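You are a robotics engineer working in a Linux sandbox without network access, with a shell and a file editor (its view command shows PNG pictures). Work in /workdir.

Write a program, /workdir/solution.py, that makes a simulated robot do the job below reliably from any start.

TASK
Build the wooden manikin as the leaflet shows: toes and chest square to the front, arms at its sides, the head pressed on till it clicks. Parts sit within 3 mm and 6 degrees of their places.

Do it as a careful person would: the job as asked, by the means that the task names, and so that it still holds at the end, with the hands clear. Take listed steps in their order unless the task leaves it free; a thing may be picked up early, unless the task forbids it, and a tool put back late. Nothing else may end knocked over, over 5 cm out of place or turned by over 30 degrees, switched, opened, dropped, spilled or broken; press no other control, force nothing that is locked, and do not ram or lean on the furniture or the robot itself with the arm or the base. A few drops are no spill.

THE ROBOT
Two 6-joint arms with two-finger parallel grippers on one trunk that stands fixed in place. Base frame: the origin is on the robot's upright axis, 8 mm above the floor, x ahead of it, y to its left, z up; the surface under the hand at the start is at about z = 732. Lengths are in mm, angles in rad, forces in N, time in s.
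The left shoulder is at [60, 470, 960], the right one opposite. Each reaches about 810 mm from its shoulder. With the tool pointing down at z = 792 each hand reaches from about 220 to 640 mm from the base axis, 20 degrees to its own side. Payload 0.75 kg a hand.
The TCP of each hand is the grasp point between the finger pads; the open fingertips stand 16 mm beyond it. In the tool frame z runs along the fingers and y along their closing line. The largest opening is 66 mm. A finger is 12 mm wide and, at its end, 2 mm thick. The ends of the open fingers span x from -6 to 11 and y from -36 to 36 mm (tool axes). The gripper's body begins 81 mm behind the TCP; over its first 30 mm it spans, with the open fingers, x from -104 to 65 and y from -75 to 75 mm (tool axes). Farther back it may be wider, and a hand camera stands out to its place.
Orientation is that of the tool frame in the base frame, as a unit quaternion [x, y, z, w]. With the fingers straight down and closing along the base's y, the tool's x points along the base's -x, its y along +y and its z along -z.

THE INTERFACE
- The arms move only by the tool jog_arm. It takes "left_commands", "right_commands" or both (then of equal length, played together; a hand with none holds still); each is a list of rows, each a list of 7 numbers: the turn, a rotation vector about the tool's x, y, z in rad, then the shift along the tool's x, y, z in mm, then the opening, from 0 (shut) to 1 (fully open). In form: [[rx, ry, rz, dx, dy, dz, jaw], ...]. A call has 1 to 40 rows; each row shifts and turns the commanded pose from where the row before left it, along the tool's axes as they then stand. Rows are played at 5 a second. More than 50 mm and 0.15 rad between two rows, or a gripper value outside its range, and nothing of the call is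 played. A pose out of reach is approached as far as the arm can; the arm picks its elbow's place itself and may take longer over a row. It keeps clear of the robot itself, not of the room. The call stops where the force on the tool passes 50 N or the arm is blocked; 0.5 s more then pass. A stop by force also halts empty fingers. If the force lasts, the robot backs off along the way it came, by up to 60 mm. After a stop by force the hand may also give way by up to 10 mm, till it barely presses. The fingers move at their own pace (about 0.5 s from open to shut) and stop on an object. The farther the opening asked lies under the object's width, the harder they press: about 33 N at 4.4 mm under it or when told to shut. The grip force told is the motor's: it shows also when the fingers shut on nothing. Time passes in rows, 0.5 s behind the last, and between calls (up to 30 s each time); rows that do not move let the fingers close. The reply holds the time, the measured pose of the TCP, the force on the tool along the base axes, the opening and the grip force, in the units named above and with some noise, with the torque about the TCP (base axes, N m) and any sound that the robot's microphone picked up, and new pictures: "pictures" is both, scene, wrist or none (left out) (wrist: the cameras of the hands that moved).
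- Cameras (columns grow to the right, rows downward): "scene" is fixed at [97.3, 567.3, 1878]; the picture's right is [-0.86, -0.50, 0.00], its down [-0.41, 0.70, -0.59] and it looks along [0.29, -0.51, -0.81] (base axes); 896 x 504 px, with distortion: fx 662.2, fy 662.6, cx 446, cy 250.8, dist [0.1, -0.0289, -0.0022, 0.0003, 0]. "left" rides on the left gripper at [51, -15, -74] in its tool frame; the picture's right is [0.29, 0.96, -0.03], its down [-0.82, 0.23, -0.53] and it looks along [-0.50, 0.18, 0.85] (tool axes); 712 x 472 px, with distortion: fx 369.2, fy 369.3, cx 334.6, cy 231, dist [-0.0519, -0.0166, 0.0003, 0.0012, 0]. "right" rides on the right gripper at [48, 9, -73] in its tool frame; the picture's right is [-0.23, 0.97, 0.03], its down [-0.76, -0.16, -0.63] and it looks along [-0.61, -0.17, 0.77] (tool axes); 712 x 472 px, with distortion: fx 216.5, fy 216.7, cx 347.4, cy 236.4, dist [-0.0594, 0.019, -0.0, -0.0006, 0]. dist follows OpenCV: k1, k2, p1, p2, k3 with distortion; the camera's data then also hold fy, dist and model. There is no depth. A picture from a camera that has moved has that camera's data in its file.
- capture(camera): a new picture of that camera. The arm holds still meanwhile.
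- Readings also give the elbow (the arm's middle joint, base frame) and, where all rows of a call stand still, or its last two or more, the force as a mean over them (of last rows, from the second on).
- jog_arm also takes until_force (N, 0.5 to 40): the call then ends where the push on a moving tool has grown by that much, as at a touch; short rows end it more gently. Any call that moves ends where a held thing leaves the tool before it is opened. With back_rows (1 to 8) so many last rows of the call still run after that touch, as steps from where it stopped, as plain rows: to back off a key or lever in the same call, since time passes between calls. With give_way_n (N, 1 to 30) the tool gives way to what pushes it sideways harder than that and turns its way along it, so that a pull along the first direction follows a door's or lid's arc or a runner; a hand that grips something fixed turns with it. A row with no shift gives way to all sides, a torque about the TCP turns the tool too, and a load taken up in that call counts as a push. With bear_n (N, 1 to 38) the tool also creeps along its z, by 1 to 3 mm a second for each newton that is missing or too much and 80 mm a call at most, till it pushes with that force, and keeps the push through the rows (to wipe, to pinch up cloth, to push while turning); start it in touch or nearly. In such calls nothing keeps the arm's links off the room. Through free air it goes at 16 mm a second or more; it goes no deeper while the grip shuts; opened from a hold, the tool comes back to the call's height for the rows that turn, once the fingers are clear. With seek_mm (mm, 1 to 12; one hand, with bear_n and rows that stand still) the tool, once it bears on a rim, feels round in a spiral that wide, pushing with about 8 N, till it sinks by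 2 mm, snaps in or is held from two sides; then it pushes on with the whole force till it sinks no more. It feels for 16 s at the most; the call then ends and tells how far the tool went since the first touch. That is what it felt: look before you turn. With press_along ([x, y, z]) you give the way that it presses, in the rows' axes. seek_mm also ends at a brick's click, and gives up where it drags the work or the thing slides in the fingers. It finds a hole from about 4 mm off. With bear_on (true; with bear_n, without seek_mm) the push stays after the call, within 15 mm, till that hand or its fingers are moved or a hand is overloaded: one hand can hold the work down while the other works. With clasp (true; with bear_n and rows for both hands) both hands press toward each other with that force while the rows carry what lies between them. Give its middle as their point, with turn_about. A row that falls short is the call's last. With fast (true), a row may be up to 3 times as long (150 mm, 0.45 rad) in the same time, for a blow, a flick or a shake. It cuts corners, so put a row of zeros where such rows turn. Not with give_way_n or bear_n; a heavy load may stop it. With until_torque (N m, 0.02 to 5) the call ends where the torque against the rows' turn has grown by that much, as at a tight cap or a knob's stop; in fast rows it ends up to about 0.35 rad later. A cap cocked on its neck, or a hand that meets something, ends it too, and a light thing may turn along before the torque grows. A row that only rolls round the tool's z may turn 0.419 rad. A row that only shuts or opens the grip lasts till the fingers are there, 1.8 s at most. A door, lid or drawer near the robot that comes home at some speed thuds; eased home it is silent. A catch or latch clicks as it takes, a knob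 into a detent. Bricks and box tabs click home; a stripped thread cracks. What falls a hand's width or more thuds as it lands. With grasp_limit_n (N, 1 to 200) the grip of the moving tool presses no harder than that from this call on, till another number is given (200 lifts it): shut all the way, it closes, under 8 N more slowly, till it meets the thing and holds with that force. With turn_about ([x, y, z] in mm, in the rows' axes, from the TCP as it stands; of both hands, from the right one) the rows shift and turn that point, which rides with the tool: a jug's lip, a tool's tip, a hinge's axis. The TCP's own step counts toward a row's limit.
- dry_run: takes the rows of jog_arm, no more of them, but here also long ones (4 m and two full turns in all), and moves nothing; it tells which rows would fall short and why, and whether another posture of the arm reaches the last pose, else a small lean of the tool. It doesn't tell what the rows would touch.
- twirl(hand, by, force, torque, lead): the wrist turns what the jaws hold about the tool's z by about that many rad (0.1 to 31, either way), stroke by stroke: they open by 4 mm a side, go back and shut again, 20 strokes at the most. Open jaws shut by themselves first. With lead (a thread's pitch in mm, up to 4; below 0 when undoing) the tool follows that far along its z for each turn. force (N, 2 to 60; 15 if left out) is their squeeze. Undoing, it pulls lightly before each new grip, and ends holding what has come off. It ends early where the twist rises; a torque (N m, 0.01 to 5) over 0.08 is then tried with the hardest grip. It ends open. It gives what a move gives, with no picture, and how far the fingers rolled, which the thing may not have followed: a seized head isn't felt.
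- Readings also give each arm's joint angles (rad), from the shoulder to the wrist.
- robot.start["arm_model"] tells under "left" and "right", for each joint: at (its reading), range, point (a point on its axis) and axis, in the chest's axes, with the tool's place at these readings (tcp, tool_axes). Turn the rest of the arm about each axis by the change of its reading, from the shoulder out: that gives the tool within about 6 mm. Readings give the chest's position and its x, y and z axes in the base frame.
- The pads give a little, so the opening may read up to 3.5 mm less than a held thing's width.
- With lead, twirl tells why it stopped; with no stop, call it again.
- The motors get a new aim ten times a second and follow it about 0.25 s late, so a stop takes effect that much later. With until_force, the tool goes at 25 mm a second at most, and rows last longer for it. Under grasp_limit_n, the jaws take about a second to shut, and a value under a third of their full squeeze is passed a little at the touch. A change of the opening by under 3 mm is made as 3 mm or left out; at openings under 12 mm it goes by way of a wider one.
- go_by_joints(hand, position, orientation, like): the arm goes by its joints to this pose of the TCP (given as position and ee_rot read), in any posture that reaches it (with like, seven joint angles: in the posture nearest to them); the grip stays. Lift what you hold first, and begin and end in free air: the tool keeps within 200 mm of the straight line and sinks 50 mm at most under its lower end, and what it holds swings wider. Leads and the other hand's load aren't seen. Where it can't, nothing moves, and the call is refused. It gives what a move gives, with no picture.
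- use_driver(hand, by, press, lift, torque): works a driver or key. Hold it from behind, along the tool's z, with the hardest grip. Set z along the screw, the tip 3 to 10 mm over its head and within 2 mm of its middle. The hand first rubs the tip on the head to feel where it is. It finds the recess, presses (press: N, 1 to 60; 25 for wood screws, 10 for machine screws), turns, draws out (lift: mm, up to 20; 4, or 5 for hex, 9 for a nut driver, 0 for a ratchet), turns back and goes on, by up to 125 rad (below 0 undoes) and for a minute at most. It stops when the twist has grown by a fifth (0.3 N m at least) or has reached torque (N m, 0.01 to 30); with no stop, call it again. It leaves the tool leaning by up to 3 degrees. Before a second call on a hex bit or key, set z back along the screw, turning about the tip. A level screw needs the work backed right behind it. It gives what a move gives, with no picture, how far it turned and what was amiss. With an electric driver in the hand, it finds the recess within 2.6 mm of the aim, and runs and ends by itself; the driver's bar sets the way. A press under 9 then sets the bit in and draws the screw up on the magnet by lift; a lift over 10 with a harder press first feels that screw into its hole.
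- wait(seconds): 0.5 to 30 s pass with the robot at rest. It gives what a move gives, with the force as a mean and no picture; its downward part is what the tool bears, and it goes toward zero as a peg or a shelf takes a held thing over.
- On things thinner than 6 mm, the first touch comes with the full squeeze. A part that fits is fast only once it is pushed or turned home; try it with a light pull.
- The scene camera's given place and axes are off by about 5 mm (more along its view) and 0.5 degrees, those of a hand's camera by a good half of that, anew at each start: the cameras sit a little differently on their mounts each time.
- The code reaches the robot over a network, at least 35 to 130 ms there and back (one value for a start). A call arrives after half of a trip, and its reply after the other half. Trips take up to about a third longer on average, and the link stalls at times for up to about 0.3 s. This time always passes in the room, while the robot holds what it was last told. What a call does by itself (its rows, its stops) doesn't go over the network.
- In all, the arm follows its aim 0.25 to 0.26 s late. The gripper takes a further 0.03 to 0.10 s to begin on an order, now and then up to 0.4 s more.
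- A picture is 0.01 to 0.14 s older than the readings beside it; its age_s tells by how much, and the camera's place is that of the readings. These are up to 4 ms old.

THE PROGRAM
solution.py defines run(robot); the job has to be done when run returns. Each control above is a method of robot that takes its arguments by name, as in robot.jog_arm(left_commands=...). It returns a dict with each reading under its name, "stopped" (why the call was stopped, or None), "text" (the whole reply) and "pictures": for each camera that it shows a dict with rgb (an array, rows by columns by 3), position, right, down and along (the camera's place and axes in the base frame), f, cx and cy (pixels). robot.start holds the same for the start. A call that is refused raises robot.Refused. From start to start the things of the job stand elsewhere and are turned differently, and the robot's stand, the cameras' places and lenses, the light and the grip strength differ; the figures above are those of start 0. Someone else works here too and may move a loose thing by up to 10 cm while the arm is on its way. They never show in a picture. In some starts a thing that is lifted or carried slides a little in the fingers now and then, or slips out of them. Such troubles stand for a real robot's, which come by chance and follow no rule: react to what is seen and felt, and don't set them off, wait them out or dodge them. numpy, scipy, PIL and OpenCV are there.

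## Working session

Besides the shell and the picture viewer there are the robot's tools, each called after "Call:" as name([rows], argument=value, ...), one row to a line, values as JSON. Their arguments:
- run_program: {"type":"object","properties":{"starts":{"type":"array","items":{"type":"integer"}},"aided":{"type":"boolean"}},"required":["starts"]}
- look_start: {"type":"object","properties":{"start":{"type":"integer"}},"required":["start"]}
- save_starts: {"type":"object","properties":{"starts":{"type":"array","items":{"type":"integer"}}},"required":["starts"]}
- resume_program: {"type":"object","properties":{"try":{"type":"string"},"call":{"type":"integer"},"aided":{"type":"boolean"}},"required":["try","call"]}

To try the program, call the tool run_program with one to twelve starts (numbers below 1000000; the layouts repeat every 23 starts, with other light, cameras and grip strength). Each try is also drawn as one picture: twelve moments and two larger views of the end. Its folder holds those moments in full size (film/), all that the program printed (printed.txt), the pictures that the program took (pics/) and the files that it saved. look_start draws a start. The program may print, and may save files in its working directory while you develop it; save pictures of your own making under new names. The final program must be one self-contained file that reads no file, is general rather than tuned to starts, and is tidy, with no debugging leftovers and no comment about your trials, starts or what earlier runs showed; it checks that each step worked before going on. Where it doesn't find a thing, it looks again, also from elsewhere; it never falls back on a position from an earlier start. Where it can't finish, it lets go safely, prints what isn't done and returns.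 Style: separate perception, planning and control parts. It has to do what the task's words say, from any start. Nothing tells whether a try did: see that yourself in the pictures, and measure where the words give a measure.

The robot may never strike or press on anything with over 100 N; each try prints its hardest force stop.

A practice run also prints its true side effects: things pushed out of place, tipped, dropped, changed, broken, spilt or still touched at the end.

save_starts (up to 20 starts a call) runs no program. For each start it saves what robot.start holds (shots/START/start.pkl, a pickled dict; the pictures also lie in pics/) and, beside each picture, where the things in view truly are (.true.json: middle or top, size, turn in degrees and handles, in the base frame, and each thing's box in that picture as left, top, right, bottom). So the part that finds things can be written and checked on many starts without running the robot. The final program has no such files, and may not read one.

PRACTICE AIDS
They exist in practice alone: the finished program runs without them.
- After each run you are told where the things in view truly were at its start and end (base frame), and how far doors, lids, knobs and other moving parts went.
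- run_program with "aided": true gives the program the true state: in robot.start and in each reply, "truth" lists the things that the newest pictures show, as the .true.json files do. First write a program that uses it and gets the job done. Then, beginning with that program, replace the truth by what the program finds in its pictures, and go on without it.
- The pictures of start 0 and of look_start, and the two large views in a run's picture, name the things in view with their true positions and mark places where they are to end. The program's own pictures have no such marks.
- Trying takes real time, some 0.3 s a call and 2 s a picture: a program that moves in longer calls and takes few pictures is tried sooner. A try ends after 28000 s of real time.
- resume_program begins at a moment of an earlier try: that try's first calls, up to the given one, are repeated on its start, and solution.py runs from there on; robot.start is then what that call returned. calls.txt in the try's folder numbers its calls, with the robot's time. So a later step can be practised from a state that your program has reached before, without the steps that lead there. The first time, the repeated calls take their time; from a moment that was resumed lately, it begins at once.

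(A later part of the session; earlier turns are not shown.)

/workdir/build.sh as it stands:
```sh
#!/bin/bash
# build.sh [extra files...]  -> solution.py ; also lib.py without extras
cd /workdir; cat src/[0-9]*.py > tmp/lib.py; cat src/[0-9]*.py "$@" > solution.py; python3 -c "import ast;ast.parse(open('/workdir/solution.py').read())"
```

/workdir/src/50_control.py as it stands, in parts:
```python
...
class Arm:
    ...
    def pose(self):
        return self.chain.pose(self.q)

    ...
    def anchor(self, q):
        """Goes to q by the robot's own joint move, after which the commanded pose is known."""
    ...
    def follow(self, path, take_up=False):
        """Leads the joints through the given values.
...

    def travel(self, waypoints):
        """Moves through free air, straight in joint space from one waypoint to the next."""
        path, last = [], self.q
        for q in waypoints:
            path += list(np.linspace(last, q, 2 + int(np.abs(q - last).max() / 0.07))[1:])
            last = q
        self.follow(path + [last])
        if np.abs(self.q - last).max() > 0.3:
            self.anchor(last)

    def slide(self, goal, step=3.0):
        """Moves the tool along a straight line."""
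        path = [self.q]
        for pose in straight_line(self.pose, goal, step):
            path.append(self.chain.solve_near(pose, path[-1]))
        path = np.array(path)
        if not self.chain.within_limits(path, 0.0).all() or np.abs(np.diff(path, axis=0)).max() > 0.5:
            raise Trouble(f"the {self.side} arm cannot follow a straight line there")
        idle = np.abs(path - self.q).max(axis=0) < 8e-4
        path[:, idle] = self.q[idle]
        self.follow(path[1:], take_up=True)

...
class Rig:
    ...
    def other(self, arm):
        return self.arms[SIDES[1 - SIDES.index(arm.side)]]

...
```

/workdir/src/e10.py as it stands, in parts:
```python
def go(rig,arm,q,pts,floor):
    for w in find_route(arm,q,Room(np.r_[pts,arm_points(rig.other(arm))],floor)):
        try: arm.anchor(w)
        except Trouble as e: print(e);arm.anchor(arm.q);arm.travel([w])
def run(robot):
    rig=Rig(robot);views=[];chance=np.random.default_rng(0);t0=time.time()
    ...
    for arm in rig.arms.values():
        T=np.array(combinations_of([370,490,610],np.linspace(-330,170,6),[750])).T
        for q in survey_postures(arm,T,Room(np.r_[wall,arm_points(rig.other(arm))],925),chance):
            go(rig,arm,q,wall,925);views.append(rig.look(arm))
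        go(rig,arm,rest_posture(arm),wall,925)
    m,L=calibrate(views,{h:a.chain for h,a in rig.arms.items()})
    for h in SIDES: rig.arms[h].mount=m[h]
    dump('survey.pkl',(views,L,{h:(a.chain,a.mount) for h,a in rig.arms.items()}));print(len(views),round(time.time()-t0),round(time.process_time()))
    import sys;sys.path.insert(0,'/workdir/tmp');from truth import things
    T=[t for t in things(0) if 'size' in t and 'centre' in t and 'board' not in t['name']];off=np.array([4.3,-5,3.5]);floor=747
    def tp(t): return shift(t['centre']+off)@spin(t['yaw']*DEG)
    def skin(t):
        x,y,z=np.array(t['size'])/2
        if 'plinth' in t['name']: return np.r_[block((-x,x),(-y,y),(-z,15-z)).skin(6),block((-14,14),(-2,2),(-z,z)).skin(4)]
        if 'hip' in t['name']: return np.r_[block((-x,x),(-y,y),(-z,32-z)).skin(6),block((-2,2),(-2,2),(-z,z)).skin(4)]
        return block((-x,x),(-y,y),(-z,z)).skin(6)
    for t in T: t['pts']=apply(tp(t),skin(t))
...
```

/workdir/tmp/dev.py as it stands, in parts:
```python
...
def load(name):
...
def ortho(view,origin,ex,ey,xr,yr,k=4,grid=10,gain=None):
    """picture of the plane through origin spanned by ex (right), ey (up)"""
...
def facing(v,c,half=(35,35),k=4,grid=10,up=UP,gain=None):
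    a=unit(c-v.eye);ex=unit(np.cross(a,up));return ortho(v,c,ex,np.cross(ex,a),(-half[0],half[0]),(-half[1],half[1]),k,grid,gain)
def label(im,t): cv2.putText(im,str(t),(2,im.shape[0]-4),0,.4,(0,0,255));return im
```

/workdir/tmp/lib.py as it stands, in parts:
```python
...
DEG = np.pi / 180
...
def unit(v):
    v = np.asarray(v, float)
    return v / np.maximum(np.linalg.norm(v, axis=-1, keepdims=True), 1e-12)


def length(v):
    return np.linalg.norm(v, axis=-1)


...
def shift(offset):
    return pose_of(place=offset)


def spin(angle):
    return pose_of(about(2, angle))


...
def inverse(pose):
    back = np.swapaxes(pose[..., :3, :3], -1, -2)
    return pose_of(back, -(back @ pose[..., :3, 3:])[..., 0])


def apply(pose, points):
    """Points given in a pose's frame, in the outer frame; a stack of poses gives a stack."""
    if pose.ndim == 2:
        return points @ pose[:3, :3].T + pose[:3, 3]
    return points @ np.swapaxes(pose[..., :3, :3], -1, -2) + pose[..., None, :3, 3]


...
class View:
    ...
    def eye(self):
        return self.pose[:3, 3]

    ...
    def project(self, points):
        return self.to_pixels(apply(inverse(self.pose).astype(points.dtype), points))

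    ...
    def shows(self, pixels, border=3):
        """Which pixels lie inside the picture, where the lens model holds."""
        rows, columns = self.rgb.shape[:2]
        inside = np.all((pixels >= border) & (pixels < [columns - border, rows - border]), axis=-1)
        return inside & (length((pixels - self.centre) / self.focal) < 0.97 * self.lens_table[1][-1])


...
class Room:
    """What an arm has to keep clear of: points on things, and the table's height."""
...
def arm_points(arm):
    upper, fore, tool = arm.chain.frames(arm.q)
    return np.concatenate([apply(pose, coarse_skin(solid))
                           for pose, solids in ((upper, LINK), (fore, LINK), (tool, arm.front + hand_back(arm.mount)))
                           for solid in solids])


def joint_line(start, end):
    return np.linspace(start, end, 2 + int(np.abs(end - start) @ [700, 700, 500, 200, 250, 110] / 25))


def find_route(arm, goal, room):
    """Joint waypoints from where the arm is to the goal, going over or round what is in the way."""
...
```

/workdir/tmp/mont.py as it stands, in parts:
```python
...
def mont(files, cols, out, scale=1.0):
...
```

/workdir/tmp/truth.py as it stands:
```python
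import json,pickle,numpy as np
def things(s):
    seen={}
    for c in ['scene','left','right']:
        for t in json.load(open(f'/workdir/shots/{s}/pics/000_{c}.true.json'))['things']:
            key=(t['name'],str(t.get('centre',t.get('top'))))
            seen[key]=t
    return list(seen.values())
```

Call:
run_program(starts=[0])

```text
start 0: the program ran to its end; ended at 887 s after 682 calls; force stops 0; side effects: none; picture: runs/020_start0/film.png
truly, at the start (base frame, mm): manikin plinth middle [421.0, -61.0, 818.0], turned -104.0 degrees; manikin shin middle [391.0, 151.0, 761.0], turned -43.0 degrees; manikin thigh middle [598.0, 37.0, 772.0], turned 158.0 degrees; manikin shin middle [454.0, -206.0, 771.0], turned 115.0 degrees; manikin thigh middle [604.0, -185.0, 772.0], turned 153.0 degrees; hip block middle [536.0, 5.0, 798.0], turned 74.0 degrees; waist ball middle [519.0, 92.0, 750.0], turned -75.0 degrees; chest block middle [532.0, 179.0, 767.0], turned -41.0 degrees; manikin arm middle [636.0, 127.0, 811.0], turned -99.0 degrees; manikin arm middle [552.0, -270.0, 811.0], turned -99.0 degrees; manikin head middle [558.0, -166.0, 765.0], turned 160.0 degrees; manikin board middle [511.0, -72.0, 802.0], turned -99.0 degrees
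truly, at the end (base frame, mm): manikin plinth middle [421.0, -61.0, 818.0], turned -104.0 degrees; manikin shin middle [391.0, 151.0, 761.0], turned -43.0 degrees; manikin thigh middle [598.0, 37.0, 772.0], turned 158.0 degrees; manikin shin middle [454.0, -207.0, 771.0], turned 115.0 degrees; manikin thigh middle [603.0, -186.0, 772.0], turned 154.0 degrees; hip block middle [72.0, 142.0, 56.0], turned 79.0 degrees; waist ball middle [519.0, 92.0, 750.0], turned -75.0 degrees; chest block middle [532.0, 179.0, 767.0], turned -41.0 degrees; manikin arm middle [636.0, 128.0, 811.0], turned -98.0 degrees; manikin arm middle [552.0, -269.0, 811.0], turned -95.0 degrees; manikin head middle [559.0, -165.0, 765.0], turned 160.0 degrees; manikin board middle [511.0, -72.0, 802.0], turned -99.0 degrees; folded teal t-shirt middle [727.0, 339.0, 782.0]; folded teal t-shirt middle [728.0, 333.0, 762.0]; folded teal t-shirt middle [732.0, 341.0, 742.0]
go_by_joints was refused: it found no way there; nothing moved
35 112 4
go_by_joints was refused: it found no way there; nothing moved
go_by_joints was refused: it found no way there; nothing moved
arm 10.9
go_by_joints was refused: it found no way there; nothing moved
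go_by_joints was refused: it found no way there; nothing moved
go_by_joints was refused: it found no way there; nothing moved
go_by_joints was refused: it found no way there; nothing moved
shin 16.0
go_by_joints was refused: it found no way there; nothing moved
go_by_joints was refused: it found no way there; nothing moved
go_by_joints was refused: it found no way there; nothing moved
go_by_joints was refused: it found no way there; nothing moved
thigh 20.5
go_by_joints was refused: it found no way there; nothing moved
go_by_joints was refused: it found no way there; nothing moved
go_by_joints was refused: it found no way there; nothing moved
go_by_joints was refused: it found no way there; nothing moved
go_by_joints was refused: it found no way there; nothing moved
head 25.0
go_by_joints was refused: it found no way there; nothing moved
go_by_joints was refused: it found no way there; nothing moved
go_by_joints was refused: it found no way there; nothing moved
go_by_joints was refused: it found no way there; nothing moved
hip 2.6
go_by_joints was refused: it found no way there; nothing moved
go_by_joints was refused: it found no way there; nothing moved
hip the right arm stopped in row 37 (right hand): the held thing left the tool; the commanded pose is now the measured one
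```

```bash
cd /workdir/tmp && cat > p1.py <<'E'
from dev import *
D=load('../runs/020_start0/data.pkl')
mont([label(facing(d[3],d[2],(34,34),1.95,0,up=d[4][:3,2] if abs(unit(d[2]-d[3].eye)@d[4][:3,2])<.9 else d[4][:3,1]),f'{i}{d[3].side[0]}') for i,d in enumerate(D)],10,'m1.png')
E
python3 p1.py
```

```text
(no output)
```

View /workdir/tmp/m1.png

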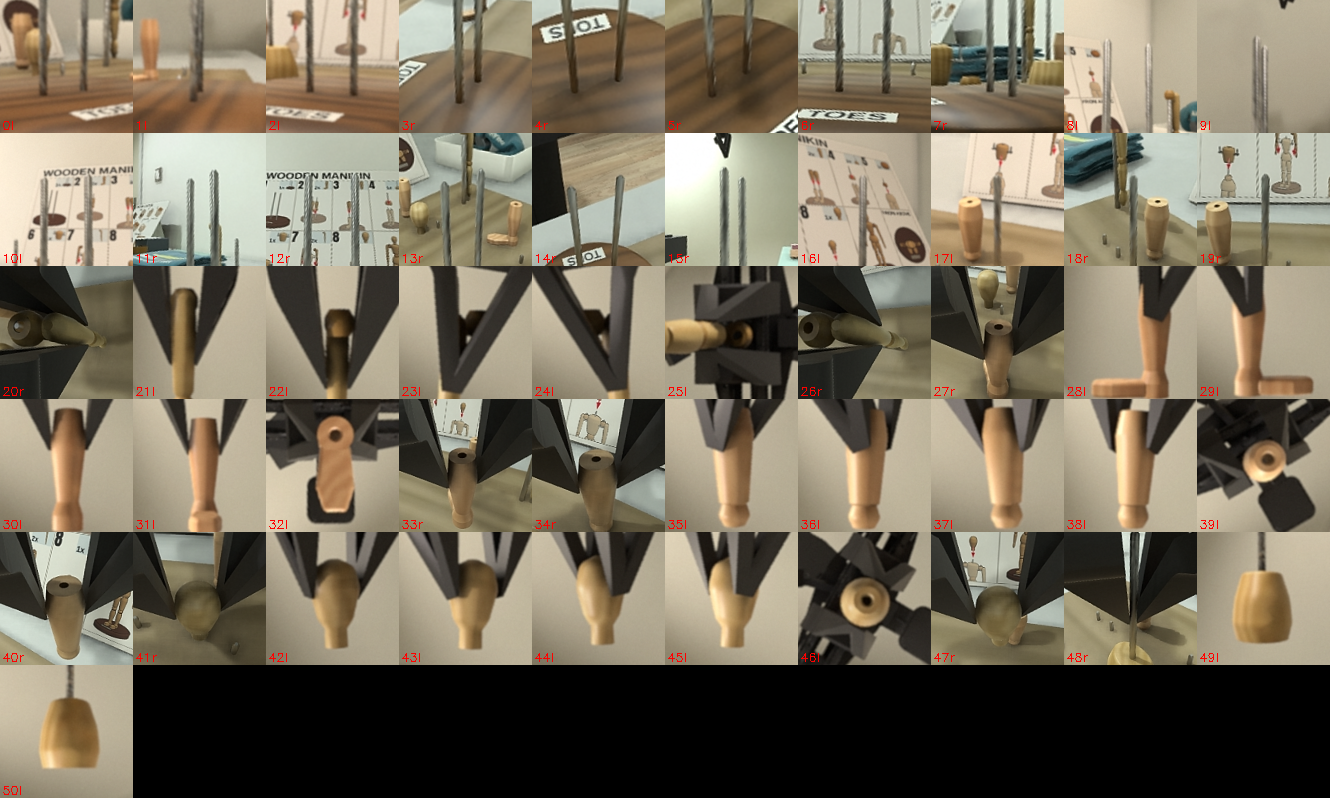

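```bash
cd /workdir/tmp && cat > p1.py <<'E'
from dev import *
D=load('../runs/020_start0/data.pkl');s=1.026;ims=[]
def pl(i,o,ex,ey,xr,yr,k=7):
    P=D[i][4];v=D[i][3];c=apply(P,np.array(o,float));ey=P[:3,:3]@ey
    ex=unit(np.cross(c-v.eye,ey)) if ex is None else P[:3,:3]@ex
    return label(ortho(v,c,ex*s,ey*s,xr,yr,k,5,.8),i)
X,Y,Z=np.eye(3)
a=np.hstack([pl(29,[0,11.2,-28.7],-Y,Z,(-12,35),(-3,60)),pl(31,[0,11.2,-28.7],None,Z,(-14,14),(-3,60)),pl(37,[0,0,-29.7],None,Z,(-14,14),(-3,60)),pl(42,[0,0,-22.5],None,Z,(-17,17),(-3,60)),pl(50,[0,0,-55],None,Z,(-24,24),(-3,60))])
b=np.hstack([pl(32,[0,11.2,-28.7],X,Y,(-12,12),(-33,12)),pl(39,[0,0,-29.7],X,Y,(-13,13),(-22,23)),pl(46,[0,0,-22.5],X,Y,(-15,15),(-22,23)),pl(25,[-7,0,45],Y,X,(-12,12),(-15,30)),pl(12,[0,0,75.5],X,Z,(-17,17),(-35,10)),pl(15,[0,0,75.5],None,Z,(-12,12),(-35,10)),pl(19,[0,0,55],None,Z,(-11,12),(-35,10))])
cv2.imwrite('m1.png',np.vstack([a,b]))
E
python3 p1.py
```

```text
(no output)
```

View /workdir/tmp/m1.png

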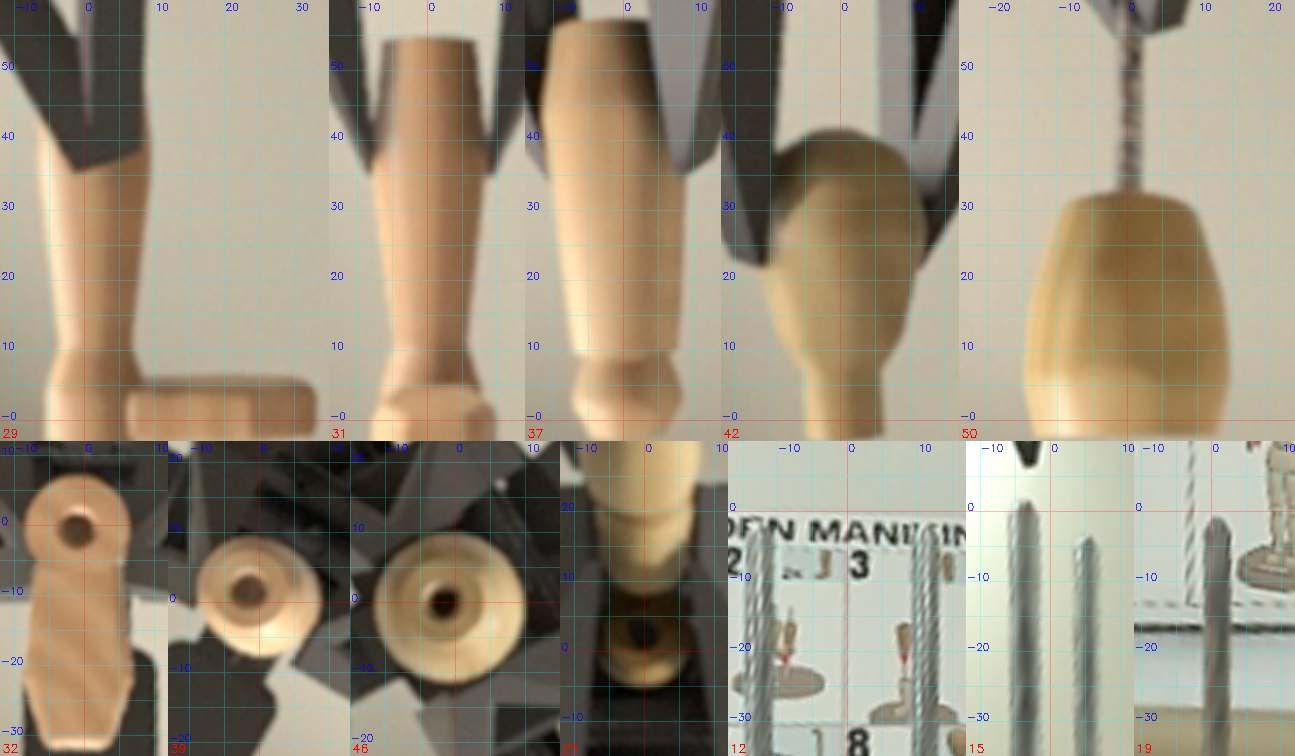

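```bash
cd /workdir/tmp && cat > p1.py <<'E'
from dev import *
from truth import things
D=load('../runs/020_start0/data.pkl');D2=load('../runs/019_start0/data.pkl');s=1.026;off=np.array([4.3,-5,3.5])
V=[d[3] for d in D[:21]]+[d[3] for d in D2[:11]+D2[30:33]]+load('../runs/020_start0/survey.pkl')[0]
X,Y,Z=np.eye(3)
def pl(v,P,o,ex,ey,xr,yr,k=5):
    c=apply(P,np.array(o,float));ey=P[:3,:3]@ey
    ex=unit(np.cross(c-v.eye,ey)) if ex is None else P[:3,:3]@ex
    return label(ortho(v,c,ex*s,ey*s,xr,yr,k,5,.8),apply(inverse(P),v.eye).round())
def best(P,ax,n=0):
    c=P[:3,3];return sorted([v for v in V if v.shows(v.project(c),25) and v.rgb[tuple(v.project(c)[::-1].astype(int))].max()>70],key=lambda v:-abs(unit(v.eye-c)@P[:3,:3]@ax)**3*v.f/length(v.eye-c))[n]
tp=lambda c,y:shift(c+off)@spin(y*DEG)
C=tp([532,179,767],-41);W=tp([519,92,750],0);H=tp([536,5,798-40],74);P=tp([421,-61,742.5],-104);A=tp([552,-270,811],-99)
a=np.hstack([pl(best(C,Y),C,[0,0,-24.6],X,Z,(-38,38),(-5,55)),pl(best(C,Z),C,[0,0,0],X,Y,(-38,38),(-30,30)),pl(best(H,Y),H,[0,0,-15],X,Z,(-28,28),(-5,55))])
b=np.hstack([pl(D2[30][3],W,[0,0,-7.5],None,Z,(-14,14),(-20,45)),pl(best(W,X),W,[0,0,-7.5],None,Z,(-14,14),(-20,45)),pl(D[6][3],P,[0,0,0],None,Z,(-76,76),(-25,40))])
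c=pl(D[23][3],D[23][4],[-7,0,45],X,Z,(-15,30),(-107,18))
cv2.imwrite('m1.png',np.hstack([np.vstack([a,b]),c]))
import collections;S=collections.defaultdict(list)
for n in range(23):
    T=things(n);b=[t for t in T if 'board' in t['name']]
    if b:
        for t in T:
            if 'size' in t: S[t['name']].append(np.array(t['size'])*500/b[0]['size'][0])
for k in S: print(k,np.median(S[k],0))
E
python3 p1.py
```

```text
manikin plinth [123.93 123.93 147.12]
manikin shin [16.7  39.35 55.99]
manikin thigh [21.28 21.28 58.  ]
hip block [ 48.02  29.81 107.5 ]
waist ball [21.48 21.48 14.85]
chest block [66.24 27.99 48.02]
manikin arm [ 28.86  14.73 115.85]
manikin head [25.64 25.64 43.86]
manikin board [500.   270.02 135.94]
shirt basket [254.25 205.41  59.49]
manikin leaflet [410.16 188.48 258.79]
red tape gun [296.73 120.82  56.06]
```

View /workdir/tmp/m1.png

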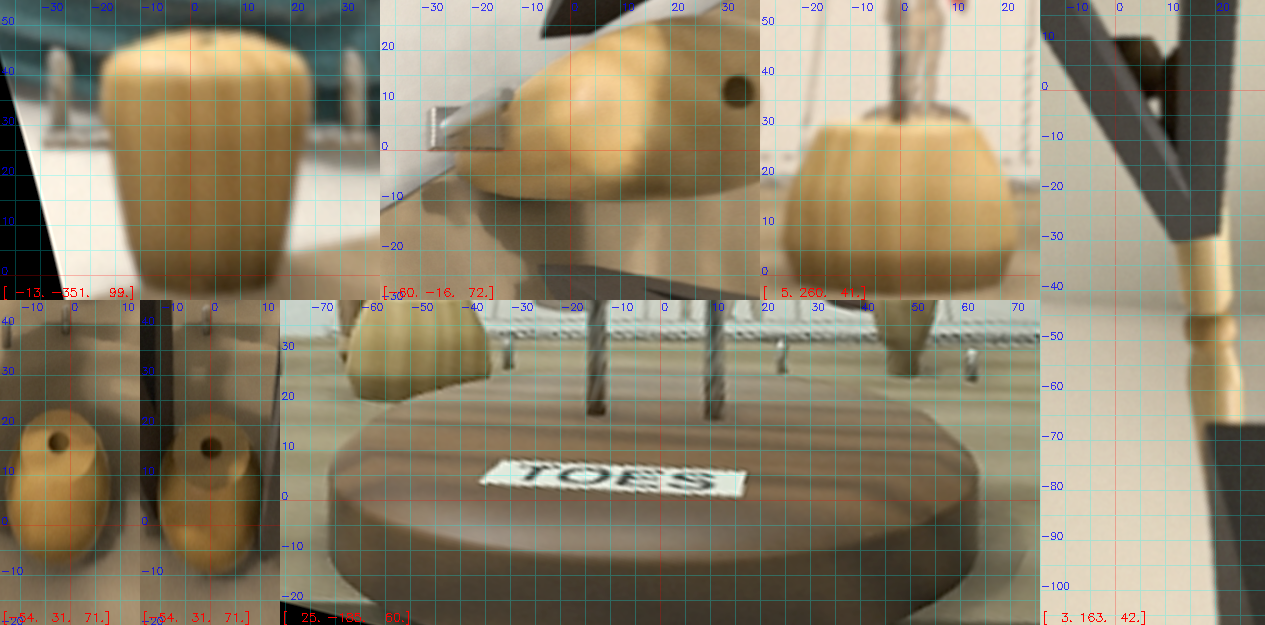

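```bash
cd /workdir && python3 - <<'E'
s=open('src/50_control.py').read()
old=s[s.index('    def travel(self'):s.index('    def slide(self')]
new='''    def travel(self, waypoints):
        """Moves through free air, straight in joint space from one waypoint to the next.

        Rows of tool poses cannot steer a straight wrist, so such stretches go by the joints.
        """
        path = np.concatenate([joint_line(a, b)[1:] for a, b in zip([self.q, *waypoints], waypoints)])
        for straight, stretch in itertools.groupby(path, lambda q: abs(q[4]) < 0.17):
            stretch = list(stretch)
            if straight:
                for q in stretch[:-1][5::6] + stretch[-1:]:
                    self.anchor(q)
            else:
                self.follow(stretch + stretch[-1:])
        if np.abs(self.q - path[-1]).max() > 0.06:
            self.anchor(path[-1])

'''
s=s.replace(old,new);open('src/50_control.py','w').write(s)
s=open('src/e10.py').read()
s=s[:s.index("    import sys")].replace('''    for w in find_route(arm,q,Room(np.r_[pts,arm_points(rig.other(arm))],floor)):
        try: arm.anchor(w)
        except Trouble as e: print(e);arm.anchor(arm.q);arm.travel([w])
''','''    arm.travel(find_route(arm,q,Room(np.r_[pts,arm_points(rig.other(arm))],floor)));ERR.append(length((arm.pose-arm.chain.pose(q))[:3,3]))
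''')+"    print(np.percentile(ERR,[50,90,100]))\nERR=[]\n"
open('src/e11.py','w').write(s)
E
./build.sh src/dev_common.py src/e11.py; cd tmp; python3 fake.py 0
```

```text
35 1 1
[ 8.2  19.11 31.43]
101 35
```

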